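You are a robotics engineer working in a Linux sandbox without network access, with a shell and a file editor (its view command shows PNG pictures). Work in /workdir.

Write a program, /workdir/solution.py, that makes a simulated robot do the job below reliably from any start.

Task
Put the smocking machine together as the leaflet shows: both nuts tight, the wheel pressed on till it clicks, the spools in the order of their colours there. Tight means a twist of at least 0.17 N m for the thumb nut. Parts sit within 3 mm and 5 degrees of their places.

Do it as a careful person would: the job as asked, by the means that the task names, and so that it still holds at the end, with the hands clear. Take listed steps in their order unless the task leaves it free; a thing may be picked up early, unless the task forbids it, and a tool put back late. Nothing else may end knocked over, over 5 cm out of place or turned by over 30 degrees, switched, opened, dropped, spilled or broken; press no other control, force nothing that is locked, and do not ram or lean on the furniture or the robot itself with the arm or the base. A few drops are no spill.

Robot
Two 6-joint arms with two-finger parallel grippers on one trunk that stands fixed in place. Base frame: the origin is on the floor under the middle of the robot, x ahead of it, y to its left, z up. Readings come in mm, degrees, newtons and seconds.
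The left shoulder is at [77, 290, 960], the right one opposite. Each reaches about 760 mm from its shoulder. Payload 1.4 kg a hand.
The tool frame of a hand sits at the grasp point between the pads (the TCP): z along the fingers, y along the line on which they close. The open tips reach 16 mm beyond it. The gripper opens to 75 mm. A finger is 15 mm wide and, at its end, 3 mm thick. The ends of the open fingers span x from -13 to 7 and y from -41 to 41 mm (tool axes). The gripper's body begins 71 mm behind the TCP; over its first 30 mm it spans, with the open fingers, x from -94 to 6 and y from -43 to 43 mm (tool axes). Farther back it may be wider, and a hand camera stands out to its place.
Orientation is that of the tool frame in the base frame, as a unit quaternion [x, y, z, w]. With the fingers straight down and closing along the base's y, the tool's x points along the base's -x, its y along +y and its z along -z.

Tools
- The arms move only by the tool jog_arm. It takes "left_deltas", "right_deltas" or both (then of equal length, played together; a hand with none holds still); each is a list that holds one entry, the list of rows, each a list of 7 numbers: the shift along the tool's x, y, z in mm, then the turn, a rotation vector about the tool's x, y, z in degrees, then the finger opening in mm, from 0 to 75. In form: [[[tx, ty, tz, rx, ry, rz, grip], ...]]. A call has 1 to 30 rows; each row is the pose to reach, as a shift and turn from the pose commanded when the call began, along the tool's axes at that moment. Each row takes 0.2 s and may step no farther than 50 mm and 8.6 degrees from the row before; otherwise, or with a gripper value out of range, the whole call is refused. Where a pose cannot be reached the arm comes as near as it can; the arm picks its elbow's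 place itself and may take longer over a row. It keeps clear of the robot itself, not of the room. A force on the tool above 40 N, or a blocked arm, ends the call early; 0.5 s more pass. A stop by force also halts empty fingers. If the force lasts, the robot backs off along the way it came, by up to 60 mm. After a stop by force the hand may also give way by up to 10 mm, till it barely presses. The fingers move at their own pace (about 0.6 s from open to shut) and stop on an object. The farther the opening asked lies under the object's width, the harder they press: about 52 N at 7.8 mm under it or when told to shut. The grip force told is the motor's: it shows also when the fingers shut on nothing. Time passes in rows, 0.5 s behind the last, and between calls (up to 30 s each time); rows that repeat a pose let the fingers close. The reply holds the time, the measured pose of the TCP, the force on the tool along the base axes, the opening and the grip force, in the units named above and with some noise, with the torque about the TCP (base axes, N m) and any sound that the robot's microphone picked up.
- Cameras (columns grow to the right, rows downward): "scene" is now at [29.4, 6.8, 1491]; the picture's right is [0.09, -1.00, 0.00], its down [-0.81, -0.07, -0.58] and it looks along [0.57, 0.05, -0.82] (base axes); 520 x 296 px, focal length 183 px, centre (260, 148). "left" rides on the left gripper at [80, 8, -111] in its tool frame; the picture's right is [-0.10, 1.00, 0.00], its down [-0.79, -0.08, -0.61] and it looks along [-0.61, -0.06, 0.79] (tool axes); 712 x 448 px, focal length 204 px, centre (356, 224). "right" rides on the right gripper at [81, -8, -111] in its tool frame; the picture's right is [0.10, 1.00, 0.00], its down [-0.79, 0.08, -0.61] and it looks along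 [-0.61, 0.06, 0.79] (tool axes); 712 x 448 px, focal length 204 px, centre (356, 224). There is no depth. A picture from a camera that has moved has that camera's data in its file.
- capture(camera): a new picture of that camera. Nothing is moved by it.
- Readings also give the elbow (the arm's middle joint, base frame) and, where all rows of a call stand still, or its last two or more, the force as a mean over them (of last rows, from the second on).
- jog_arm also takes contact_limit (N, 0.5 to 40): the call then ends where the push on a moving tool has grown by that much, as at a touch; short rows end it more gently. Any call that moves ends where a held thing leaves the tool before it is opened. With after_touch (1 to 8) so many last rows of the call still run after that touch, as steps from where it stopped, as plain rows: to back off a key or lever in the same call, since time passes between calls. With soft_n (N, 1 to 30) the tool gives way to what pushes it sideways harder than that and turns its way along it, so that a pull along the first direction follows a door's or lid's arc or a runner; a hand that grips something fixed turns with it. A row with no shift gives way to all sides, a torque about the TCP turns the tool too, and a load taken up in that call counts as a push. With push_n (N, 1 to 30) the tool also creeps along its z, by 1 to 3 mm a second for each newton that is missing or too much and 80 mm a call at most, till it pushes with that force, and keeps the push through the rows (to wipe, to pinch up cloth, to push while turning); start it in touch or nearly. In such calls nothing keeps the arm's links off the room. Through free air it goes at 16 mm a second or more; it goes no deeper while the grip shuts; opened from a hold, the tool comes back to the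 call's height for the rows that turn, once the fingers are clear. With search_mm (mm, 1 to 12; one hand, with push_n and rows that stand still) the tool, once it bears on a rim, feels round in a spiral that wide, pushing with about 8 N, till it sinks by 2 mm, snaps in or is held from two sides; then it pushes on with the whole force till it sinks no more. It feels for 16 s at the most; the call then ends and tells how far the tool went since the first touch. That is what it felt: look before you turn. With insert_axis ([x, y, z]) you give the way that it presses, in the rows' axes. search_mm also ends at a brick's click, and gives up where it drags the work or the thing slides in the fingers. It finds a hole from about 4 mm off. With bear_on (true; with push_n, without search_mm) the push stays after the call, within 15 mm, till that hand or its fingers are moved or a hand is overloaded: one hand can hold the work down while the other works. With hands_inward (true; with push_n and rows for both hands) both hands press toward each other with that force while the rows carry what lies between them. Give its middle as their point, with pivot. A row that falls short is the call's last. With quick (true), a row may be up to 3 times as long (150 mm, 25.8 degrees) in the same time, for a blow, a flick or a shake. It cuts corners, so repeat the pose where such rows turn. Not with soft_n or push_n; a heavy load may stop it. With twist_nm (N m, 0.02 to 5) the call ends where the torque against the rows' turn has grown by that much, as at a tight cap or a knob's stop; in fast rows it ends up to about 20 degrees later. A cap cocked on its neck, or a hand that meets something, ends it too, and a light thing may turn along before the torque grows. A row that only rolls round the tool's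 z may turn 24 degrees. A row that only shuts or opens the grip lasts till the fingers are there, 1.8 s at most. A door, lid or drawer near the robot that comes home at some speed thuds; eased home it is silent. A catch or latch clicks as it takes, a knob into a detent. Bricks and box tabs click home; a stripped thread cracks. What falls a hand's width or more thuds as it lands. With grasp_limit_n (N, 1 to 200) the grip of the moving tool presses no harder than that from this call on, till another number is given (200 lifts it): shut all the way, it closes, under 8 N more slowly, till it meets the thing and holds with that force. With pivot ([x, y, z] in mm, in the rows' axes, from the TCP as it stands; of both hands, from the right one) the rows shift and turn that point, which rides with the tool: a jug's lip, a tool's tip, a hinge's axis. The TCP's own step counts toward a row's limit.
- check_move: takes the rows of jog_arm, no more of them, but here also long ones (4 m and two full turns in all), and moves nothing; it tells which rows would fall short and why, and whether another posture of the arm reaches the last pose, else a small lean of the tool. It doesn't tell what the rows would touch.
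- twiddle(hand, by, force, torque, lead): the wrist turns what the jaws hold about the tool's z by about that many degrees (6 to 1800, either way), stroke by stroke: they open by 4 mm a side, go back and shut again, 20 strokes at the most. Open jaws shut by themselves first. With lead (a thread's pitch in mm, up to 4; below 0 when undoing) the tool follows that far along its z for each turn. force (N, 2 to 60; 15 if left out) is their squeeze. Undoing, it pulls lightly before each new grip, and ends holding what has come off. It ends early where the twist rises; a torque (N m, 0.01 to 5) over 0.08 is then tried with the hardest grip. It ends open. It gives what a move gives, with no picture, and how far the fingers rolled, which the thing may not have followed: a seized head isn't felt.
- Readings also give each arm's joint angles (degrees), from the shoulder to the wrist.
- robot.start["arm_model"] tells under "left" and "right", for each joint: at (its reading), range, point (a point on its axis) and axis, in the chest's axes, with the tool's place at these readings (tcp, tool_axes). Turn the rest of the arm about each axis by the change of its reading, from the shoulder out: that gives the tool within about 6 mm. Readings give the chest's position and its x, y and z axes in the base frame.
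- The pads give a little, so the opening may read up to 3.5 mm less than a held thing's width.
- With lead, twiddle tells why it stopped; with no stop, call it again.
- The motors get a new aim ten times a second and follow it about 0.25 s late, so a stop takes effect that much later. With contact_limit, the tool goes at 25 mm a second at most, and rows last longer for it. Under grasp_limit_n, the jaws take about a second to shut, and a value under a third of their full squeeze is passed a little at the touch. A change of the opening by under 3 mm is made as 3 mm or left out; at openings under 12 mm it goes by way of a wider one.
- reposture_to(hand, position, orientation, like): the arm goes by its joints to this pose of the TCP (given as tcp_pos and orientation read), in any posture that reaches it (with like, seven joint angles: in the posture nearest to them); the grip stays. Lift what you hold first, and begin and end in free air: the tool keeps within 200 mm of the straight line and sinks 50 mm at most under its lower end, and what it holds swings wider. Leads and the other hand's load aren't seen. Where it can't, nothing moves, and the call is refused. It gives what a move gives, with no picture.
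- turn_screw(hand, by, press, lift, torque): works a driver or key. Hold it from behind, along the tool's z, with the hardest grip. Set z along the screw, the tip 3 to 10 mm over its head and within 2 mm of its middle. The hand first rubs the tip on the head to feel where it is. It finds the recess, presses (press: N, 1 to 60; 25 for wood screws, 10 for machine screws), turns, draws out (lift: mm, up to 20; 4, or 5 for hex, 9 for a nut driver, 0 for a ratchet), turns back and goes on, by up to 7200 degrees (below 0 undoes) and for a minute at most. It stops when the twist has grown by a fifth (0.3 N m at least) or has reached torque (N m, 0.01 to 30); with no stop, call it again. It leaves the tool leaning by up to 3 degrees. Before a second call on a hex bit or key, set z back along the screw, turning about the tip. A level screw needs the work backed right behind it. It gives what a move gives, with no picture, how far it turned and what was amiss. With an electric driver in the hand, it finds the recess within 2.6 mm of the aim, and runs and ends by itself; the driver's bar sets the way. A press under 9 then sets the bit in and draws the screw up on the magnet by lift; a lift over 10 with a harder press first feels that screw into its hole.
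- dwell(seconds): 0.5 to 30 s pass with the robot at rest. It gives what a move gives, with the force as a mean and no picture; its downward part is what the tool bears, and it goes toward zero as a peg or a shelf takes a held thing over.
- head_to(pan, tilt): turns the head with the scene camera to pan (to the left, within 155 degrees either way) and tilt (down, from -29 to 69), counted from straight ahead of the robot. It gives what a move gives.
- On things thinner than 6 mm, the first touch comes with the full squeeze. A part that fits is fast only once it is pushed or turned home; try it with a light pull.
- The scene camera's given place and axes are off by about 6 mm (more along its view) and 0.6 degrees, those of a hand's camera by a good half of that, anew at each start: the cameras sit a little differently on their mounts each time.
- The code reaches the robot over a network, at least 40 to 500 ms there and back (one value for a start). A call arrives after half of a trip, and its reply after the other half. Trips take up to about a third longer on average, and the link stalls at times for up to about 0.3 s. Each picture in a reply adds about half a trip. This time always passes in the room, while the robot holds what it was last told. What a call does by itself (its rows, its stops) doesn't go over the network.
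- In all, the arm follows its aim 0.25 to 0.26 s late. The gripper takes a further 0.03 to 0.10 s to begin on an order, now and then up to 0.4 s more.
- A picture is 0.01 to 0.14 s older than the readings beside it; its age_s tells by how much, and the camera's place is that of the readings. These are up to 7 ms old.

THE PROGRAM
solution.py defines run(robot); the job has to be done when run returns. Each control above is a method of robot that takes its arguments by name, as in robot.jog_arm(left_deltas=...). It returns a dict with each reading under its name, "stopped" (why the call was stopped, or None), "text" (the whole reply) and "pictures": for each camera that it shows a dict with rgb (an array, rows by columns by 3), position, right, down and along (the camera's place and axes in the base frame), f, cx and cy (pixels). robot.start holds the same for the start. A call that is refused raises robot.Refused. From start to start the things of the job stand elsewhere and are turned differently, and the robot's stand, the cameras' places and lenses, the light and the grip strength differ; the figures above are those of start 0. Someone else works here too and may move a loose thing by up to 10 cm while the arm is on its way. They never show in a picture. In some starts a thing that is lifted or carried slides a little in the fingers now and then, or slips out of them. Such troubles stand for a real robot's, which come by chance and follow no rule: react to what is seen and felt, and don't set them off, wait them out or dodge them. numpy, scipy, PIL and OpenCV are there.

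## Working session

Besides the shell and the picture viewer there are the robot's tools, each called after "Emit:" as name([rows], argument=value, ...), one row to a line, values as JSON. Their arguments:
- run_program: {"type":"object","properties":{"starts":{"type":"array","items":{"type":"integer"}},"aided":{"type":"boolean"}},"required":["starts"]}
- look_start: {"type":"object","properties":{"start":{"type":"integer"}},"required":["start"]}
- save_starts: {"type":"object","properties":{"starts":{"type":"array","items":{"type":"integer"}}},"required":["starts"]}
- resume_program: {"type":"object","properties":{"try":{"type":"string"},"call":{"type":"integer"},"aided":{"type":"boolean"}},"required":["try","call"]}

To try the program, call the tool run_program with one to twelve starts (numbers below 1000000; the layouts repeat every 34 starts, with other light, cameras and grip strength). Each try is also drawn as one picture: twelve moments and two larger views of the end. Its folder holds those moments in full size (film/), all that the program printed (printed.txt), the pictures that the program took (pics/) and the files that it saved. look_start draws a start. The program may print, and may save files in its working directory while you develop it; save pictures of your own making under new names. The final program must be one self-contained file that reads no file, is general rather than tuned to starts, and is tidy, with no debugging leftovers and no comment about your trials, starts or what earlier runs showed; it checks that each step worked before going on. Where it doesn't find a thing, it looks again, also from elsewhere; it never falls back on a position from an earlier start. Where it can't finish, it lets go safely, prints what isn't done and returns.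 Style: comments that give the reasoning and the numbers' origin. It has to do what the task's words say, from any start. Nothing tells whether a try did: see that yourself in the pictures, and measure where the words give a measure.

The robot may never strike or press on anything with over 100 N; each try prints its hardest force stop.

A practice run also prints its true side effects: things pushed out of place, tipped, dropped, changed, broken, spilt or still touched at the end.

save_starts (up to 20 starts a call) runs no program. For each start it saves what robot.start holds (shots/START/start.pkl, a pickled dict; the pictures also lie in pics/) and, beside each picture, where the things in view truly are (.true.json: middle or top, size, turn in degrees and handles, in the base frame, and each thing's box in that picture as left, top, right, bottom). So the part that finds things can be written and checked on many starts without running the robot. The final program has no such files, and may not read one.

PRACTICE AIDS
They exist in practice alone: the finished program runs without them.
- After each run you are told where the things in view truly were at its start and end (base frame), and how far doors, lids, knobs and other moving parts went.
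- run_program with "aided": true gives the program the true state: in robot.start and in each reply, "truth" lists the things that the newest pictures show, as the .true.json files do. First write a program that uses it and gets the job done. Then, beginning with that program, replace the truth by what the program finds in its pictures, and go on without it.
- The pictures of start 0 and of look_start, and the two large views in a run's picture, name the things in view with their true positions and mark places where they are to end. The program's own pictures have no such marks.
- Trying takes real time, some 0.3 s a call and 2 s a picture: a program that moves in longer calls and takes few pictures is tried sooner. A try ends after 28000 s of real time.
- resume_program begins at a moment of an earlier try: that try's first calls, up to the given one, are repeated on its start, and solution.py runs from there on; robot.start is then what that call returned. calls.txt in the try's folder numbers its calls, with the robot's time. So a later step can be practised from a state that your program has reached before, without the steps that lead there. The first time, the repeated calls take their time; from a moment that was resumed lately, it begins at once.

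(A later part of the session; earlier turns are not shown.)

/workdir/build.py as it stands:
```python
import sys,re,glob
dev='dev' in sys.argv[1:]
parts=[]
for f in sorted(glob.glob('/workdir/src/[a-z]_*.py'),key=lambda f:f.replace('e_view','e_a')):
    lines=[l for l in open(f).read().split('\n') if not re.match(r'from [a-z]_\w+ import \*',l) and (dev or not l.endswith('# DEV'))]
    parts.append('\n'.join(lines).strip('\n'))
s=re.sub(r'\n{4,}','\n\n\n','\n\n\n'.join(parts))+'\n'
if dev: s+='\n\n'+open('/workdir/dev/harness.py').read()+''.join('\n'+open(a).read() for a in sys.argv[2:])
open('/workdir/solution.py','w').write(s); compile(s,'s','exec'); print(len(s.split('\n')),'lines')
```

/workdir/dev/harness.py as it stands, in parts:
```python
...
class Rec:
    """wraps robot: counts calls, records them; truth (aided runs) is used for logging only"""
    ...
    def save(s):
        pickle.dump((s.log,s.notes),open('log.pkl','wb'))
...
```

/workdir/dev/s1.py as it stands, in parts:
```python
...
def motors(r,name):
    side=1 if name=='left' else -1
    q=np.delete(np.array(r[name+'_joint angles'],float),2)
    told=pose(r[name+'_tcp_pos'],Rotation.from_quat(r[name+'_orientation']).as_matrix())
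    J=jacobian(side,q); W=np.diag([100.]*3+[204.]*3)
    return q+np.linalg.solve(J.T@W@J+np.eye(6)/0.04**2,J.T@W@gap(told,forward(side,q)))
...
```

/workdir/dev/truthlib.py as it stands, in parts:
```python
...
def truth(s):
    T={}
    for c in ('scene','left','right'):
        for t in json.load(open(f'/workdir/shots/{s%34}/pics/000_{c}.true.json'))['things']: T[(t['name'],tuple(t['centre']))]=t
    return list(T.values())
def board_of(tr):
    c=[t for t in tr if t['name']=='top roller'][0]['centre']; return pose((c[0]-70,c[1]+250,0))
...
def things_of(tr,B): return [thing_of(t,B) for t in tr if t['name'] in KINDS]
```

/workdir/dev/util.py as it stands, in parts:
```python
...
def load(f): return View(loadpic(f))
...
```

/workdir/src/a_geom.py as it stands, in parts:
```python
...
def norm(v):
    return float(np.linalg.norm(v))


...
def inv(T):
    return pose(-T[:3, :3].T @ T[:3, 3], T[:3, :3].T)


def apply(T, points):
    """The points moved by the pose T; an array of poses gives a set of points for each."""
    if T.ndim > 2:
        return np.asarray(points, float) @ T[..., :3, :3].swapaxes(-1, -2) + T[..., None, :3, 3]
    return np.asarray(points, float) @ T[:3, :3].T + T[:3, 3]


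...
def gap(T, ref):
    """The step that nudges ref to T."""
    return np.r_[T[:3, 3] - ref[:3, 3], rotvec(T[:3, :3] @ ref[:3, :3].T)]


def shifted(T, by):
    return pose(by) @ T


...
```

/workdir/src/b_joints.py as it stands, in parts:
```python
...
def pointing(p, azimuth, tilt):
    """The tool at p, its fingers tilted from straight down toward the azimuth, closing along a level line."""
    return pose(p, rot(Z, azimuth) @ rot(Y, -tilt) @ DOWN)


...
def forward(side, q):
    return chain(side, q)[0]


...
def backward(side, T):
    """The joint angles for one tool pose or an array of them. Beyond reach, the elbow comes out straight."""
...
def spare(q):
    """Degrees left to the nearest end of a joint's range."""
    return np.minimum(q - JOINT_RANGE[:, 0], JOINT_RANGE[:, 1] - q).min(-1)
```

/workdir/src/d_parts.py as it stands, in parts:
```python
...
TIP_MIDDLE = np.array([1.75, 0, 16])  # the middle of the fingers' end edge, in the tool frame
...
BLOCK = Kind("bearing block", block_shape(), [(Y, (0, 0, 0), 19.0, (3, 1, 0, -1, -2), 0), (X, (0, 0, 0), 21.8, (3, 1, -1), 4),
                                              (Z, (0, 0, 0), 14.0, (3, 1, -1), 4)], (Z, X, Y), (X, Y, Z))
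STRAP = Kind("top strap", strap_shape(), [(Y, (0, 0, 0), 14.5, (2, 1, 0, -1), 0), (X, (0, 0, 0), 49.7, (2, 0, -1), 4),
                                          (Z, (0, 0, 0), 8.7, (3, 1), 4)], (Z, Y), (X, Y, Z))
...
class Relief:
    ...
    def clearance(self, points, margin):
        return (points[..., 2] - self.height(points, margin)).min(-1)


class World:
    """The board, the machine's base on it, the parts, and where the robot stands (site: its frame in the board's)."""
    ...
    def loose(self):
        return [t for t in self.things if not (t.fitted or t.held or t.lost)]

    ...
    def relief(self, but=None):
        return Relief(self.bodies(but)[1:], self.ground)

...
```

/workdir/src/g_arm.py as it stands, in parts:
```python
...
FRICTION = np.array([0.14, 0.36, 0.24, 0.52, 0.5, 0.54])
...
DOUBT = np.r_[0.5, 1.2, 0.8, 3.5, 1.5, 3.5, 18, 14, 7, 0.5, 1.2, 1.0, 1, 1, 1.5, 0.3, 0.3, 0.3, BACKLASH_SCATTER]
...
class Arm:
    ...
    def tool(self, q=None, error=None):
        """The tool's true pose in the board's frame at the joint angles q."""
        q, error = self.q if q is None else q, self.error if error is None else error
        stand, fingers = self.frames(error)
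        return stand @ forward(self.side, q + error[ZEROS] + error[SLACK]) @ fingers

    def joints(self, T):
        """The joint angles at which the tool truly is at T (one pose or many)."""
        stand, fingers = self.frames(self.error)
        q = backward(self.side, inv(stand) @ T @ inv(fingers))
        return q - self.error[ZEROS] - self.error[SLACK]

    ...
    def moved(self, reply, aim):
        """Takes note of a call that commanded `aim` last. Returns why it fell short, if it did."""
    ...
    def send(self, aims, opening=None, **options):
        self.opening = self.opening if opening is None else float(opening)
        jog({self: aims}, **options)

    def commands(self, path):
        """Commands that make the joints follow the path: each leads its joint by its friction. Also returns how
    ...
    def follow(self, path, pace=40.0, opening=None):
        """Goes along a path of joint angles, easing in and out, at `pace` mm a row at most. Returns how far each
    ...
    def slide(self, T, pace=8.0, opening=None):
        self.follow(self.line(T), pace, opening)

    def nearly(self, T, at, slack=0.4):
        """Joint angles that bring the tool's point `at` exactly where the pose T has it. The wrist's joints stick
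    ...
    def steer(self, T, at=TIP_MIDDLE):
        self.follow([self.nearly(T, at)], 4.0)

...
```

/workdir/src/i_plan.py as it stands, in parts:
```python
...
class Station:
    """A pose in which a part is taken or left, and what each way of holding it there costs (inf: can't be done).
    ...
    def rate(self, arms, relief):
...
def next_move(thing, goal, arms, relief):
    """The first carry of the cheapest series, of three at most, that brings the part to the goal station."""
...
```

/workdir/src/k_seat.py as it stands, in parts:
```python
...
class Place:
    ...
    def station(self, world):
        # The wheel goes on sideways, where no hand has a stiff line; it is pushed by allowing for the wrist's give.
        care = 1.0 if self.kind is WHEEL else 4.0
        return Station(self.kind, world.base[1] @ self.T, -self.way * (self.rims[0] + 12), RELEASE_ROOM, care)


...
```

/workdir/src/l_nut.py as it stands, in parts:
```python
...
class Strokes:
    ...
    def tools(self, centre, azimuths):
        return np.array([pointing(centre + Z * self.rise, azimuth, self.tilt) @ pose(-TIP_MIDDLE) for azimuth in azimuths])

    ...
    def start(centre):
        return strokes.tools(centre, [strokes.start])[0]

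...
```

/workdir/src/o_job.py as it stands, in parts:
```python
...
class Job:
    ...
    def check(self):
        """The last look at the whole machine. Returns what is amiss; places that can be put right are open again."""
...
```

```bash
cd /workdir; sed -n '42,80p;150,232p' runs/027_start123/trace.txt | grep -v "^look" | cut -c1-140
```

```text
===== cheek [ 51.   214.87 750.64] right 7.1 to [ 25. -85. 753.] call 57
sight cheek 0.78 397 [ 0.11  0.41  0.04  0.18  0.41 -0.18] #60 T(-1.1 -0.2 0.1)
sight cheek 0.79 400 [0.34 0.19 0.19 0.18 0.14 0.19] #62 T(-1.5 -0.2 -0.1)
  at part [-1.52 -1.76 -2.47 -0.38  0.28 -0.24]
  at part [ 0.6   1.43  2.16  0.13 -0.31 -0.16]
  at part [-1.87 -2.79 -4.43 -0.52  0.44 -0.31]
  width 11.5 12.0 [ 6.69  6.08 -0.38]
  held 0.81 181 [-2.05  0.13  0.   -0.04  0.65  0.06] [-2.05 -1.39 -0.   -0.34  0.65 -0.02] #68 T(0.1 -0.1 0.9)
  hold 0 0.83 241 [-0.38  0.18  0.05 -0.07  1.12  0.07] 11.5 [-0.5  0.4 -4.2] #70 T(-0.6 -0.4 -0.0)
base 0.86 729 0.84 1313 [ 0.13  0.39 -0.04] [ 0.13  0.39 -0.04]
  hold 6 0.80 312 [-3.66  0.05  0.89 -0.1  -8.13  0.19] 11.5 [-1.   0.3  1.9] #72 T(1.9 -0.0 -2.1)
  hold 0 0.78 306 [ 0.07 -0.01 -0.3  -0.14 -0.02 -0.01] 11.5 [-7.1 -0.3  0.8] #74 T(2.2 -0.4 -2.6)
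  over [ 0.17 -0.37  2.64] [0.29 0.1  0.17]
  hold 0 0.80 271 [ 0.26  0.01 -0.12 -0.1   0.01  0.02] 11.5 [ 0.1 -0.5 -3.4] #77 T(2.9 0.5 -2.3)
  rim 12 [0. 0. 0.] 8.1 [ 0.1 -0.5 -3.4]
  hold 1 0.81 275 [ 1.13  0.01 -1.35 -0.1  -0.04 -0.04] 11.5 [-4.1  0.6 10.5] #79 T(4.7 0.2 -1.8)
  seat 5.6 [-4.1  0.6 10.5]
  hold 0 0.79 270 [-0.   -0.01 -0.02 -0.05  0.28 -0.06] 11.5 [-13.   -1.8   9.7] #81 T(5.2 0.0 -2.5)
  seat 4.2 [-13.   -1.8   9.7]
  hold 6 0.80 259 [-1.3   0.03  1.37  0.01 -0.18 -0.07] 11.5 [-7.6 -1.8 11.2] #83 T(4.5 0.0 -2.5)
  seat 4.3 [-7.6 -1.8 11.2]
TROUBLE right cheek the cheek jams 84 200.4
  hold 0 0.82 323 [-0.1   0.04  0.09  0.06 -0.04  0.1 ] 11.5 [ 0.3 -0.1  2.9] #88 T(1.9 0.3 -3.0)
sight cheek 0.80 512 [-0.31 -1.75  0.05  0.13  0.13 -0.02] #93 T(-1.1 -1.1 -0.4)
base 0.83 1187 0.87 853 [ 0.98 -0.34  0.44] [ 0.98 -0.34  0.44]
base 0.95 564 0.75 615 [ 0.11  0.13 -0.24] [ 1.09 -0.21  0.2 ]
  hold 0 0.76 400 [-0.    0.04  0.04 -0.   -0.1   0.04] 24.8 [-9.2 -2.3 -3.4] #165 T(0.2 -0.6 -0.4)
  hold 0 0.82 431 [ 0.06  0.01  0.21  0.    0.32 -0.02] 24.8 [ 2.   0.8 -2.3] #167 T(0.6 -0.6 -1.0)
  over [-0.11 -0.34  3.94] [0.15 0.23 0.02]
  hold 0 0.81 400 [-0.01 -0.01  0.02 -0.   -0.04  0.01] 24.8 [-8.2 -1.5 -5.4] #170 T(-0.3 -0.6 -0.8)
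  rim 35 [0. 0. 0.] 29.8 [-8.2 -1.5 -5.4]
  hold 0 0.78 377 [ 0.   -0.05  0.23 -0.    0.07  0.07] 24.8 [-10.   -3.   -4.6] #172 T(-0.5 -0.2 -0.2)
  seat 15.2 [-10.   -3.   -4.6]
  hold 0 0.77 362 [ 0.01 -0.01  0.3  -0.    0.1   0.06] 24.8 [ 5.2  1.7 -2.7] #174 T(-0.5 -0.7 0.1)
  seat 0.9 [ 5.2  1.7 -2.7]
sits drive roller 0.75 532 [-0.45 -2.66  0.35  0.35  0.    0.07] [ 25.98  -0.15 787.  ]
sits drive roller 0.74 1446 [-0.37 -2.77  0.11  0.13  0.    0.02] [ 25.98  -0.15 787.  ]
unfit drive roller 0.75 1778 [-0.34 -2.81 -0.02  0.15 -0.86 -0.  ]
TROUBLE drive roller the drive roller does not sit right 185 405.4
base 0.83 1249 0.84 674 [-0.06 -0.1  -0.09] [ 0.92 -0.44  0.35]
sits cheek 0.70 468 [-0.56 -0.05 -0.47  0.31  0.07  0.23] [ 26.63 -85.14 753.  ]
sits cheek 0.75 538 [-0.49  0.14 -0.15  0.21  0.01 -0.39] [ 25.33  84.85 753.  ]
===== drive roller [ 25.65  -2.95 786.98] right 2.7 to [ 25.98  -0.15 787.  ] call 191
sight drive roller 0.63 254 [-0.24 -0.31  0.1  -0.62  0.22  0.04] #193 T(-0.5 -0.6 -0.2)
sight drive roller 0.60 238 [-0.01 -0.19  0.02 -0.2   2.44 -0.06] #195 T(-0.5 -0.4 -0.2)
  at part [-1.41 -0.75 -1.42  0.13  0.33  0.01]
  at part [ 2.79  0.44  2.01  0.31 -0.42  0.03]
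  at part [-0.86 -0.19 -1.13  0.17  0.24  0.05]
  width 24.8 25.3 [ 0.66  0.03 -0.78]
  held 0.56 243 [-0.13 -1.03  0.55 -0.27 -0.01 -0.19] [ 0.01 -1.02  0.57 -0.3   0.12  0.02] #201 T(-0.5 0.6 -0.8)
  hold 0 0.68 427 [-0.69  0.08  0.76 -0.01 -0.41 -0.03] 24.8 [ 0.8 -0.6 -6.9] #203 T(-0.4 -0.1 -0.2)
base 0.88 552 0.72 537 [ 0.19  0.6  -0.03] [1.17 0.27 0.41]
  hold 0 0.66 413 [-0.13  0.04  0.25 -0.01  0.04 -0.02] 24.8 [-4.8 -1.2 -2.3] #205 T(-0.0 -0.8 -0.7)
  hold 0 0.67 420 [ 0.2  -0.01 -0.06  0.    0.07  0.  ] 24.8 [-5.5 -1.7 -2.8] #207 T(0.1 -1.3 -0.2)
  over [-2.1  -1.4  -0.26] [-0.16  0.36  0.11]
  over [ 0.59 -0.44  4.6 ] [-0.04 -0.2   0.24]
  over [-1.82 -0.47  2.3 ] [-0.12  0.24  0.28]
  hold 0 0.66 406 [ 0.23 -0.04 -0.28  0.02 -0.11  0.05] 24.8 [-9.2 -1.4 -5. ] #212 T(-0.4 -0.8 -0.7)
  rim 35 [0. 0. 0.] 30.7 [-9.2 -1.4 -5. ]
  hold 0 0.67 354 [-0.   -0.01  0.19 -0.    0.17 -0.  ] 24.8 [-7.1 -1.2 -4.3] #214 T(0.2 -0.9 -0.1)
  seat 16.0 [-7.1 -1.2 -4.3]
  hold 0 0.62 290 [ 0.11 -0.03 -0.34 -0.01  0.29 -0.02] 24.8 [ 0.8  0.2 -4. ] #216 T(-0.6 -0.7 -0.5)
  seat 0.4 [ 0.8  0.2 -4. ]
sits drive roller 0.62 419 [-0.39 -0.07 -0.07 -0.49  0.    0.05] [ 26.17   0.44 787.  ]
DONE drive roller 220 479.9
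===== bearing block [-88.42 350.02 756.39] left 12.5 to [-160.    20.   756.1] call 220
sight bearing block 0.61 181 [-0.25  0.23 -0.03  0.03 -0.02  0.46] #223 T(0.7 -0.2 -0.4)
sight bearing block 0.56 176 [-0.06  0.06 -0.04  0.02  0.03  0.25] #225 T(0.7 -0.3 -0.3)
  at part [-0.06  0.07 -0.85  0.06 -0.01 -0.03]
  width 18.5 19.0 [-5.05  0.82  4.05]
  held 0.38 100 [-0.13  0.07 -0.06  0.2   0.22 -0.02] [-0.11  0.09 -0.06  0.22  0.2   0.07] #229 T(0.9 -0.4 -0.3)
  hold 4 0.33 84 [-1.77 -0.04  2.76 -0.    0.01  0.02] 18.2 [ 5.4 -1.1 -4.2] #231 T(-1.1 1.1 1.3)
TROUBLE right bearing block the bearing block does not sit in the fingers as it should 231 507.1
  hold 0 0.52 134 [-0.24 -0.03  0.3  -0.01  0.16  0.  ] 18.2 [-0.5  0.3  2.5] #235 T(0.9 0.0 -0.4)
sight bearing block 0.66 200 [ 0.63 -0.84  0.01  0.09  0.07  0.64] #240 T(0.5 -0.9 -0.1)
base 0.83 1248 0.85 637 [-0.27 -0.68 -0.04] [ 0.91 -0.41  0.37]
sits cheek 0.70 472 [-0.15  0.52 -0.15  0.29  0.04  0.12] [ 26.45 -85.25 753.  ]
sits cheek 0.76 538 [-0.25  0.68 -0.26  0.11  0.03 -0.1 ] [ 25.36  84.75 753.  ]
sits drive roller 0.70 541 [ 0.47  0.51 -0.57  0.33  0.    0.05] [ 25.91  -0.25 787.  ]
```

```bash
cd /workdir; cat > dev/x_steer.py <<'EOF'
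def repost(arm,q):
    T=forward(arm.side,q)
    r=arm.robot.reposture_to(hand=arm.name,position=T[:3,3].tolist(),orientation=Rotation.from_matrix(T[:3,:3]).as_quat().tolist(),like=np.insert(q,2,0).tolist())
    arm.moved(r,q); return r
def run(robot):
    robot = Rec(robot)
    arms=[Arm(robot,'left'),Arm(robot,'right')]
    for a in arms:
        r=repost(a,backward(a.side,pointing((330,400*a.side,950),0,0))); print(r['text'][:300].replace('\n','|')); print(a.aim-a.motors)
    arm=arms[0]; rng=np.random.default_rng(1); R=[]
    try:
      for k in range(24):
        q=backward(1,pointing(np.array([430,200,920])+rng.uniform(-1,1,3)*[90,150,30],rng.uniform(-60,20),rng.uniform(0,30))); arm.follow(np.linspace(arm.q,q,10)); arm.droop*=0
        R.append(('long',arm.aim.copy(),arm.motors.copy()))
      for p,az,tilt in (((560,150,830),-15,25),((500,150,830),-15,20),((400,200,860),-25,15)):
        T=pointing(p,az,tilt); T[2,3]=max(T[2,3],880)
        arm.follow(np.linspace(arm.q,backward(1,T),10))
        for trial in range(6):
          for v in ('steer','less','incr','repost'):
            FRICTION[:]=[0.14, 0.36, 0.24, 0.52, 0.5, 0.54]
            arm.slide(shifted(T,Z*10+rng.normal(0,2,3))); arm.slide(shifted(T,Z*2.5),5.0)
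            if v=='less': FRICTION[:3]=[0.08,0.27,0.12]
            out=[]
            for i in range(4):
                if v in('steer','less'): arm.steer(T)
                elif v=='incr':
                    q=arm.nearly(T,TIP_MIDDLE,9); a=arm.aim+(q-arm.q); arm.send([a,a])
                else:
                    try: repost(arm,arm.commands([arm.nearly(T,TIP_MIDDLE)])[0][-1])
                    except robot.Refused as e: print(e)
                out.append(apply(arm.tool(),TIP_MIDDLE)-apply(T,TIP_MIDDLE))
            R.append((v,p,np.array(out),arm.q.copy(),robot.last['clock']))
    finally:
      pickle.dump(R,open('R.pkl','wb')); robot.save()
EOF
python build.py dev dev/x_steer.py
```

```text
2522 lines
```

Emit:
run_program(starts=[103,123])

```text
start 103: the program ran to its end; ended at 775 s after 461 calls; force stops 0; side effects: none; picture: runs/029_start103/film.png
truly, at the start (base frame, mm): slotted cheek middle [510.0, 285.0, 793.0], turned -90.0 degrees; bearing block middle [435.0, 275.0, 756.0], turned 103.0 degrees; top strap middle [298.0, 40.0, 753.0], turned 103.0 degrees; slotted cheek middle [510.0, 215.0, 793.0], turned -90.0 degrees; bearing block middle [330.0, 470.0, 747.0], turned 126.0 degrees; top strap middle [353.0, -104.0, 753.0], turned 147.0 degrees; drive roller middle [460.0, -260.0, 767.0], turned 180.0 degrees; top roller middle [530.0, -250.0, 767.0], turned 180.0 degrees; gathering spool middle [330.0, 200.0, 764.0], turned -90.0 degrees; gathering spool middle [400.0, 427.0, 755.0], turned 174.0 degrees; gathering spool middle [444.0, 171.0, 764.0], turned 173.0 degrees; gathering spool middle [458.0, 391.0, 764.0], turned -108.0 degrees; gathering spool middle [308.0, 292.0, 764.0], turned -147.0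 degrees; thumb nut middle [347.0, -198.0, 756.0], turned 102.0 degrees; thumb nut middle [262.0, -271.0, 751.0], turned 63.0 degrees; hand wheel middle [336.0, -320.0, 773.0], turned 180.0 degrees
truly, at the end (base frame, mm): slotted cheek middle [510.0, 285.0, 793.0], turned -90.0 degrees; bearing block middle [435.0, 275.0, 756.0], turned 103.0 degrees; top strap middle [298.0, 40.0, 753.0], turned 103.0 degrees; slotted cheek middle [510.0, 215.0, 793.0], turned -90.0 degrees; bearing block middle [330.0, 470.0, 747.0], turned 126.0 degrees; top strap middle [353.0, -104.0, 753.0], turned 147.0 degrees; drive roller middle [460.0, -260.0, 767.0], turned 180.0 degrees; top roller middle [530.0, -250.0, 767.0], turned 180.0 degrees; gathering spool middle [330.0, 200.0, 764.0], turned -90.0 degrees; gathering spool middle [400.0, 427.0, 755.0], turned 174.0 degrees; gathering spool middle [444.0, 171.0, 764.0], turned 173.0 degrees; gathering spool middle [458.0, 391.0, 764.0], turned -108.0 degrees; gathering spool middle [308.0, 292.0, 764.0], turned -147.0 degrees; thumb nut middle [347.0, -198.0, 756.0], turned 102.0 degrees; thumb nut middle [262.0, -271.0, 751.0], turned 63.0 degrees; hand wheel middle [336.0, -320.0, 773.0], turned 180.0 degrees
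clock: 1.4|left_tcp_pos: [327.2, 397.2, 952.0]|left_orientation: [-0.015, 1.0, 0.0, -0.005]|left_force: [-0.4, -0.4, 1.5]|left_moment: [0.0, 0.04, 0.07]|left_gripper_width: 75.0|left_grip_force: 0.1|left_joint angles: [-17.5, 12.6, 0.0, 96.9, 71.0, 90.2, -15.7]|left_elbow: [133.9, 323.0, 1218.1]|rig
[-0.18529195  0.19799879  0.12587904 -0.89621172 -0.18650377 -1.95060239]
clock: 3.0|left_tcp_pos: [328.7, 399.5, 951.0]|left_orientation: [-0.003, 1.0, 0.001, -0.003]|left_force: [-1.4, -0.2, 0.3]|left_moment: [0.0, 0.05, 0.02]|left_gripper_width: 75.0|left_grip_force: 0.0|left_joint angles: [-17.6, 12.9, 0.0, 96.9, 70.6, 90.2, -17.2]|left_elbow: [135.1, 324.0, 1217.1]|r
[-0.04803355 -0.30751733  0.28961891 -0.53171963 -0.58859724 -1.86836145]

start 123: the program ran to its end; ended at 685 s after 461 calls; force stops 0; side effects: none; picture: runs/029_start123/film.png
truly, at the start (base frame, mm): slotted cheek middle [610.0, 135.0, 793.0], turned -90.0 degrees; bearing block middle [472.0, 200.0, 756.0], turned 50.0 degrees; top strap middle [351.0, 100.0, 747.0], turned 11.0 degrees; slotted cheek middle [610.0, 65.0, 793.0], turned -90.0 degrees; bearing block middle [401.0, 216.0, 756.0], turned 18.0 degrees; top strap middle [525.0, -12.0, 753.0], turned -6.0 degrees; drive roller middle [560.0, -410.0, 767.0], turned 180.0 degrees; top roller middle [630.0, -400.0, 767.0], turned 180.0 degrees; gathering spool middle [620.0, 14.0, 764.0], turned 96.0 degrees; gathering spool middle [553.0, 292.0, 755.0], turned 32.0 degrees; gathering spool middle [430.0, 0.0, 764.0], turned -90.0 degrees; gathering spool middle [580.0, 210.0, 764.0], turned -110.0 degrees; gathering spool middle [542.0, 341.0, 755.0], turned -122.0 degrees; thumb nut middle [506.0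, -359.0, 756.0], turned -169.0 degrees; thumb nut middle [512.0, -563.0, 752.0], turned -177.0 degrees; hand wheel middle [436.0, -470.0, 773.0], turned 180.0 degrees
truly, at the end (base frame, mm): slotted cheek middle [610.0, 135.0, 793.0], turned -90.0 degrees; bearing block middle [472.0, 200.0, 756.0], turned 50.0 degrees; top strap middle [351.0, 100.0, 747.0], turned 11.0 degrees; slotted cheek middle [610.0, 65.0, 793.0], turned -90.0 degrees; bearing block middle [401.0, 216.0, 756.0], turned 18.0 degrees; top strap middle [525.0, -12.0, 753.0], turned -6.0 degrees; drive roller middle [560.0, -410.0, 767.0], turned 180.0 degrees; top roller middle [630.0, -400.0, 767.0], turned 180.0 degrees; gathering spool middle [620.0, 14.0, 764.0], turned 96.0 degrees; gathering spool middle [553.0, 292.0, 755.0], turned 32.0 degrees; gathering spool middle [430.0, 0.0, 764.0], turned -90.0 degrees; gathering spool middle [580.0, 210.0, 764.0], turned -110.0 degrees; gathering spool middle [542.0, 341.0, 755.0], turned -122.0 degrees; thumb nut middle [506.0, -359.0, 756.0], turned -169.0 degrees; thumb nut middle [512.0, -563.0, 752.0], turned -177.0 degrees; hand wheel middle [436.0, -470.0, 773.0], turned 180.0 degrees
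clock: 1.4|left_tcp_pos: [328.3, 398.1, 950.2]|left_orientation: [-0.016, 1.0, 0.001, -0.005]|left_force: [5.8, 1.2, 1.2]|left_moment: [0.01, 0.04, 0.02]|left_gripper_width: 74.9|left_grip_force: 0.1|left_joint angles: [-17.5, 13.0, 0.0, 96.9, 70.6, 90.2, -15.8]|left_elbow: [136.0, 324.0, 1217.2]|ri
[-0.11923399 -0.14426851  0.12018508 -0.54418699 -0.22703066 -1.88614285]
clock: 2.8|left_tcp_pos: [329.4, 400.0, 949.9]|left_orientation: [-0.004, 1.0, 0.001, -0.003]|left_force: [5.1, 1.7, 2.0]|left_moment: [0.01, 0.04, 0.05]|left_gripper_width: 74.9|left_grip_force: 0.1|left_joint angles: [-17.7, 13.0, 0.0, 97.0, 70.3, 90.2, -17.3]|left_elbow: [136.0, 324.0, 1217.2]|ri
[-0.09455809 -0.30149223  0.16454513 -0.44648595 -0.13959094 -1.87613961]
```

```bash
cd /workdir/dev; cat > s9.py <<'EOF'
from s1 import *
D={}
for run in sys.argv[1:]:
    R=pickle.load(open('../runs/%s/R.pkl'%run,'rb'))
    L=np.array([r[1]-r[2] for r in R if r[0]=='long']); print('lead mean',L.mean(0),'sd',L.std(0))
    print('  gap',np.array([gap(forward(1,r[1]),forward(1,r[2])) for r in R if r[0]=='long']).mean(0))
    for r in R:
        if r[0]!='long': D.setdefault((r[1],r[0],int(round(r[3][2]/10)*10)),[]).append(r[2])
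E={}
for (p,v,q),x in D.items(): E.setdefault((p,v),[]).extend(x)
for k,x in E.items():
    x=np.array(x); n=np.linalg.norm(x,axis=2); print(k,[q for (p,v,q) in D if (p,v)==k],'rms by try',np.sqrt((n**2).mean(0)),'P<1',(n<1).mean(0),'mean',x.mean((0,1)))
EOF
python s9.py 029_start103 029_start123
```

```text
lead mean [-0.15  1.01 -1.8   1.08 -0.06 -0.33] sd [0.21 1.63 3.13 1.88 0.4  0.68]
  gap [ 2.49  0.37  1.12  0.1   0.26 -0.18]
lead mean [-0.15  1.09 -1.97  1.48 -0.07 -0.52] sd [0.24 1.55 3.14 2.56 0.47 0.67]
  gap [ 1.71  0.91  1.42  0.27  0.52 -0.36]
((560, 150, 830), 'steer') [70, 60] rms by try [3.48 3.18 3.4  3.08] P<1 [0.   0.25 0.08 0.25] mean [-1.17  0.22 -0.25]
((560, 150, 830), 'less') [70, 60] rms by try [3.7  2.44 4.03 2.1 ] P<1 [0.5  0.42 0.33 0.33] mean [-1.    0.12  0.01]
((560, 150, 830), 'incr') [60, 70] rms by try [2.58 2.75 3.04 3.17] P<1 [0.08 0.17 0.17 0.08] mean [ 0.21  0.35 -0.65]
((560, 150, 830), 'repost') [60] rms by try [2.25 2.17 2.26 2.48] P<1 [0.33 0.17 0.25 0.17] mean [-0.24  0.06 -0.54]
((500, 150, 830), 'steer') [80] rms by try [1.45 2.18 2.32 2.2 ] P<1 [0.25 0.25 0.17 0.33] mean [-0.08  0.03 -0.17]
((500, 150, 830), 'less') [80] rms by try [1.39 1.34 1.71 1.35] P<1 [0.42 0.25 0.42 0.5 ] mean [-0.03 -0.08 -0.07]
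((500, 150, 830), 'incr') [80] rms by try [1.8  1.62 2.05 2.12] P<1 [0.25 0.17 0.17 0.17] mean [ 0.03 -0.11 -0.78]
((500, 150, 830), 'repost') [80] rms by try [1.59 1.87 2.41 2.59] P<1 [0.33 0.33 0.   0.17] mean [ 0.16 -0.06 -0.04]
((400, 200, 860), 'steer') [110] rms by try [1.78 1.74 1.96 1.09] P<1 [0.33 0.33 0.33 0.58] mean [-0.03 -0.05 -0.07]
((400, 200, 860), 'less') [110] rms by try [1.02 1.23 1.08 1.08] P<1 [0.58 0.42 0.58 0.58] mean [-0.14  0.01 -0.18]
((400, 200, 860), 'incr') [110] rms by try [1.29 1.46 1.5  1.53] P<1 [0.5  0.58 0.25 0.33] mean [ 0.24 -0.1  -0.6 ]
((400, 200, 860), 'repost') [110] rms by try [1.18 1.56 1.59 1.28] P<1 [0.42 0.58 0.42 0.58] mean [-0.02  0.04 -0.14]
```

```bash
cd /workdir/dev; cat > p1.py <<'EOF'
from truthlib import *
import time,o_job,i_plan
class Stub:
    def __init__(s,n): s.start=pickle.load(open(f'/workdir/shots/{n}/start.pkl','rb'))
def setup(s,seed=None):
    tr=truth(s); B=board_of(tr); job=Job(Stub(s)); w=job.world=World(inv(B)); w.things=things_of(tr,B)
    rng=np.random.default_rng(seed)
    for a in job.arms:
        a.site,a.world=w.site,w
        if seed is not None: a.error[:6]=rng.normal(0,1,6).clip(-1.7,1.7)*DOUBT[:6]*0.8
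    return job,w
if __name__=='__main__':
  seed=int(sys.argv[1]) or None
  for s in map(int,sys.argv[2:]) if sys.argv[2:] else range(34):
    job,w=setup(s,seed and seed*100+s); out=[]; t0=time.time()
    for place in job.places:
        th=min([t for t in w.loose() if t.kind is place.kind],key=lambda t:norm(t.T[:3,3]-place.T[:3,3]))
        txt=''
        for hop in range(5):
            goal=place.station(w)
            try: m=next_move(th,goal,job.arms,w.relief(but=th))
            except Trouble:
                st=Station(th.kind,th.T).rate(job.arms,w.relief(but=th)).check(w.relief(but=th))
                txt+='!FAIL(%s start %s goal %s)'%(place.name,np.isfinite(st.costs).sum((1,2)),np.isfinite(goal.costs).sum((1,2))); th.T=place.T; break
            if not hop: txt+='%.0f'%m.cost
            txt+=m.arm.name[0]; th.T=m.left
            if m.end is goal: break
        th.fitted=True; out.append(txt)
    print(s,' '.join(out),'%.0fs'%(time.time()-t0),flush=True)
EOF
export OMP_NUM_THREADS=1; python p1.py 0 21 7; python p1.py 1 21; python p1.py 2 21;  python p1.py 3 21
```

```text
21 7r 6l 2r 12lr !FAIL(left bearing block start [692  24] goal [0 0]) 4r !FAIL(right top strap start [60 20] goal [0 0]) !FAIL(left top strap start [244 176] goal [0 0]) 1r 17rr 3r 0r 5l 5l 9l 10lr 50s
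7 5r 1l 0r 11lr 3l 0r 4r 17rr 0r 1r 3r 0r 2l 1l 1l 3l 29s
21 7r 6l 2r 12lr !FAIL(left bearing block start [704  20] goal [0 0]) 4r !FAIL(right top strap start [60 20] goal [0 0]) !FAIL(left top strap start [244 176] goal [0 0]) 1r 17rr 4r 0r 5l 5l 9l 10lr 52s
21 7r 6l 2r 12lr !FAIL(left bearing block start [684  24] goal [0 0]) 4r !FAIL(right top strap start [60 20] goal [0 0]) !FAIL(left top strap start [244 176] goal [0 0]) 1r 17rr 3r 0r 5l 5l 9l 10lr 50s
21 7r 6l 2r 12lr !FAIL(left bearing block start [684  20] goal [0 0]) 4r !FAIL(right top strap start [60 20] goal [0 0]) !FAIL(left top strap start [244 176] goal [0 0]) 1r 17rr 4r 0r 5l 5l 8l 10lr 50s
```

```bash
cd /workdir/dev; cat > p2.py <<'EOF'
from p1 import *
job,w=setup(21)
for place in job.places:
    th=min([t for t in w.loose() if t.kind is place.kind],key=lambda t:norm(t.T[:3,3]-place.T[:3,3]))
    if place.kind in (BLOCK,STRAP):
        g=place.station(w); relief=w.relief(but=th); k=th.kind
        likely=(g.tools[...,2,2]<-0.35)&(np.abs(g.tools[...,2,1])<0.55); like,grasp=np.nonzero(likely); tools=g.tools[like,grasp]
        c=g.clearance(relief,tools,grasp); tilt=np.degrees(np.arcsin(tools[:,0,2]))
        sp=[spare(a.joints(np.array([tools,shifted(tools,g.way)]))).min(0) for a in job.arms]
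        print(place.name)
        for i in np.argsort(tilt):
            if like[i]==0 and tools[i,0,0]<-0.2 and abs(tools[i,1,1])>0.9 and tilt[i]>5 and k.costs[grasp[i]] in (0,0.5,0.75): print('  t%.0f c%.2f clr %.1f sp %.0f %.0f'%(tilt[i],k.costs[grasp[i]],c[i],sp[0][i],sp[1][i]),end=';')
        print()
    th.T=place.T; th.fitted=True
EOF
python p2.py | cut -c1-1500
```

```text
right bearing block
  t5 c0.00 clr -3.7 sp -24 -24;  t5 c0.50 clr -1.5 sp -24 -24;  t5 c0.75 clr -0.5 sp -24 -24;  t10 c0.50 clr -2.0 sp -24 -24;  t10 c0.75 clr -0.8 sp -24 -24;  t10 c0.00 clr -4.0 sp -24 -24;  t15 c0.00 clr -4.2 sp -24 -2;  t15 c0.50 clr -2.3 sp -24 -2;  t15 c0.75 clr -1.3 sp -24 -2;  t20 c0.00 clr -5.0 sp -24 16;  t20 c0.75 clr -1.7 sp -24 16;  t20 c0.50 clr -2.7 sp -24 16;  t25 c0.75 clr -2.2 sp -24 29;  t25 c0.50 clr -3.1 sp -24 29;  t25 c0.00 clr -5.3 sp -24 29;  t30 c0.75 clr -2.6 sp -24 39;  t30 c0.00 clr -5.9 sp -24 39;  t30 c0.50 clr -3.9 sp -24 39;  t35 c0.00 clr -6.2 sp -24 48;  t35 c0.75 clr -3.1 sp -24 48;  t35 c0.50 clr -4.3 sp -24 48;  t40 c0.50 clr -4.6 sp -24 56;  t40 c0.00 clr -6.4 sp -24 56;  t40 c0.75 clr -3.9 sp -24 56;  t45 c0.75 clr -4.3 sp -24 63;  t45 c0.50 clr -5.2 sp -24 63;  t45 c0.00 clr -6.6 sp -24 63;  t50 c0.75 clr -4.6 sp -24 65;  t50 c0.00 clr -6.7 sp -24 66;  t50 c0.50 clr -5.5 sp -24 66;  t55 c0.75 clr -5.1 sp -24 60;  t55 c0.50 clr -5.7 sp -24 60;  t55 c0.00 clr -6.8 sp -24 61;  t60 c0.75 clr -5.4 sp -24 51;  t60 c0.50 clr -5.9 sp -24 51;  t60 c0.00 clr -6.9 sp -24 52;  t65 c0.75 clr -5.6 sp -24 41;  t65 c0.50 clr -6.0 sp -24 41;  t65 c0.00 clr -6.9 sp -24 41;
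left bearing block
  t5 c0.00 clr -3.7 sp -24 -24;  t5 c0.50 clr -1.5 sp -24 -24;  t5 c0.75 clr -0.5 sp -24 -24;  t10 c0.50 clr -2.0 sp -24 -24;  t10 c0.75 clr -0.8 sp -24 -24;  t10 c0.00 clr -4.0 sp -24 -24;  t15 c0.00 clr -4.2 sp -24 -24;  t15 c0.50 clr -2.3 sp -24 -24;  t15 c0.75 clr -1.3 sp -24 -24;  t20 c0.00 clr -5.0 sp -24 -24;  t20 c0.75 clr -1.7 sp -24 -24;  t20 c0.50 clr -2.7 sp -24 -24;  t25 c0.75 clr -2.2 sp -24 -9;  t25 c0.50 clr -3.1 sp -24 -9;  t25 c0.00 clr -5.3 sp -24 -9;  t30 c0.75 clr -2.6 sp -24 12;  t30 c0.00 clr -5.9 sp -24 11;  t30 c0.50 clr -3.9 sp -24 12;  t35 c0.00 clr -6.2 sp -24 24;  t35 c0.75 clr -3.1 sp -24 24;  t35 c0.50 clr -4.3 sp -24 24;  t40 c0.50 clr -4.6 sp -24 34;  t40 c0.00 clr -6.4 sp -24 34;  t40 c0.75 clr -3.9 sp -24 34;  t45 c0.75 clr -4.3 sp -3 43;  t45 c0.50 clr -5.2 sp -4 43;  t45 c0.00 clr -6.6 sp -5 42;  t50 c0.75 clr -4.6 sp 12 50;  t50 c0.00 clr -6.7 sp 11 49;  t50 c0.50 clr -5.5 sp 12 50;  t55 c0.75 clr -5.1 sp 22 56;  t55 c0.50 clr -5.7 sp 22 56;  t55 c0.00 clr -6.8 sp 21 56;  t60 c0.75 clr -5.4 sp 30 61;  t60 c0.50 clr -5.9 sp 30 61;  t60 c0.00 clr -6.9 sp 29 61;  t65 c0.75 clr -8.9 sp 36 55;  t65 c0.50 clr -9.3 sp 36 55;  t65 c0.00 clr -10.2 sp 36 55;
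right top strap
  t5 c0.00 clr -4.2 sp -24 -24;  t5 c0.50 clr -2.2 sp -24 -24;  t5 c0.75 clr -1.2 sp -24 -24;  t10 c0.00 clr -4.5 sp -24 -24;  t10 c0.50 clr -2.3 sp -24 -24;  t10 c0.75 clr -1.3 sp -24 -24;  t15 c0.75 clr -1.4 sp -24 -7;  t15 c0.00 clr -4.8 sp -24 -7;  t15 c0.50 clr -2.8 sp -24 -7;  t20 c0.75 clr -1.8 sp -24 14;  t20 c0.00 clr -5.0 sp -24 14;  t20 c0.50 clr -3.1 sp -24 14;  t25 c0.75 clr -2.2 sp -24 27;  t25 c0.50 clr -3.5 sp -24 27;  t25 c0.00 clr -5.7 sp -24 27;  t30 c0.50 clr -3.9 sp -24 37;  t30 c0.00 clr -6.1 sp -24 37;  t30 c0.75 clr -3.1 sp -24 37;  t35 c0.00 clr -6.4 sp -24 46;  t35 c0.50 clr -4.4 sp -24 47;  t35 c0.75 clr -3.5 sp -24 47;  t40 c0.00 clr -7.1 sp -24 54;  t40 c0.50 clr -5.2 sp -24 55;  t40 c0.75 clr -4.0 sp -24 55;  t45 c0.50 clr -5.5 sp -24 62;  t45 c0.75 clr -4.4 sp -24 62;  t45 c0.00 clr -7.4 sp -24 62;  t50 c0.75 clr -5.2 sp -24 66;  t50 c0.50 clr -5.9 sp -24 66;  t50 c0.00 clr -7.8 sp -24 67;  t55 c0.75 clr -5.6 sp -24 61;  t55 c0.50 clr -6.6 sp -24 61;  t55 c0.00 clr -8.0 sp -24 61;  t60 c0.00 clr -8.1 sp -24 56;  t60 c0.50 clr -6.9 sp -24 56;  t60 c0.75 clr -6.0 sp -24 56;  t65 c0.50 clr -7.3 sp -24 46;  t65 c0.75 clr -6.7 sp -24 46;  t65 c0.00 clr -8.2 sp -24 46;
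left top strap
  t5 c0.00 clr -4.2 sp -24 -24;  t5 c0.50 clr -2.2 sp -24 -24;  t5 c0.75 clr -1.2 sp -24 -24;  t10 c0.00 clr -4.5 sp -24 -24;  t10 c0.50 clr -2.3 sp -24 -24;  t10 c0.75 clr -1.3 sp -24 -24;  t15 c0.75 clr -1.4 sp -24 -24;  t15 c0.00 clr -4.8 sp -24 -24;  t15 c0.50 clr -2.8 sp -24 -24;  t20 c0.75 clr -1.8 sp -24 -24;  t20 c0.00 clr -5.0 sp -24 -24;  t20 c0.50 clr -3.1 sp -24 -24;  t25 c0.75 clr -2.2 sp -24 -18;  t25 c0.50 clr -3.5 sp -24 -18;  t25 c0.00 clr -5.7 sp -24 -19;  t30 c0.50 clr -3.9 sp -24 9;  t30 c0.00 clr -6.1 sp -24 9;  t30 c0.75 clr -3.1 sp -24 9;  t35 c0.00 clr -6.4 sp -24 22;  t35 c0.50 clr -4.4 sp -24 22;  t35 c0.75 clr -3.5 sp -24 22;  t40 c0.00 clr -7.1 sp -24 32;  t40 c0.50 clr -5.2 sp -24 33;  t40 c0.75 clr -4.0 sp -24 33;  t45 c0.50 clr -5.5 sp -8 41;  t45 c0.75 clr -4.4 sp -7 41;  t45 c0.00 clr -7.4 sp -9 41;  t50 c0.75 clr -5.2 sp 10 49;  t50 c0.50 clr -5.9 sp 10 49;  t50 c0.00 clr -7.8 sp 9 48;  t55 c0.75 clr -5.6 sp 21 56;  t55 c0.50 clr -6.6 sp 21 55;  t55 c0.00 clr -8.0 sp 20 55;  t60 c0.00 clr -8.1 sp 28 61;  t60 c0.50 clr -6.9 sp 29 61;  t60 c0.75 clr -6.0 sp 29 61;  t65 c0.50 clr -7.3 sp 36 59;  t65 c0.75 clr -6.7 sp 36 59;  t65 c0.00 clr -8.2 sp 35 59;
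```

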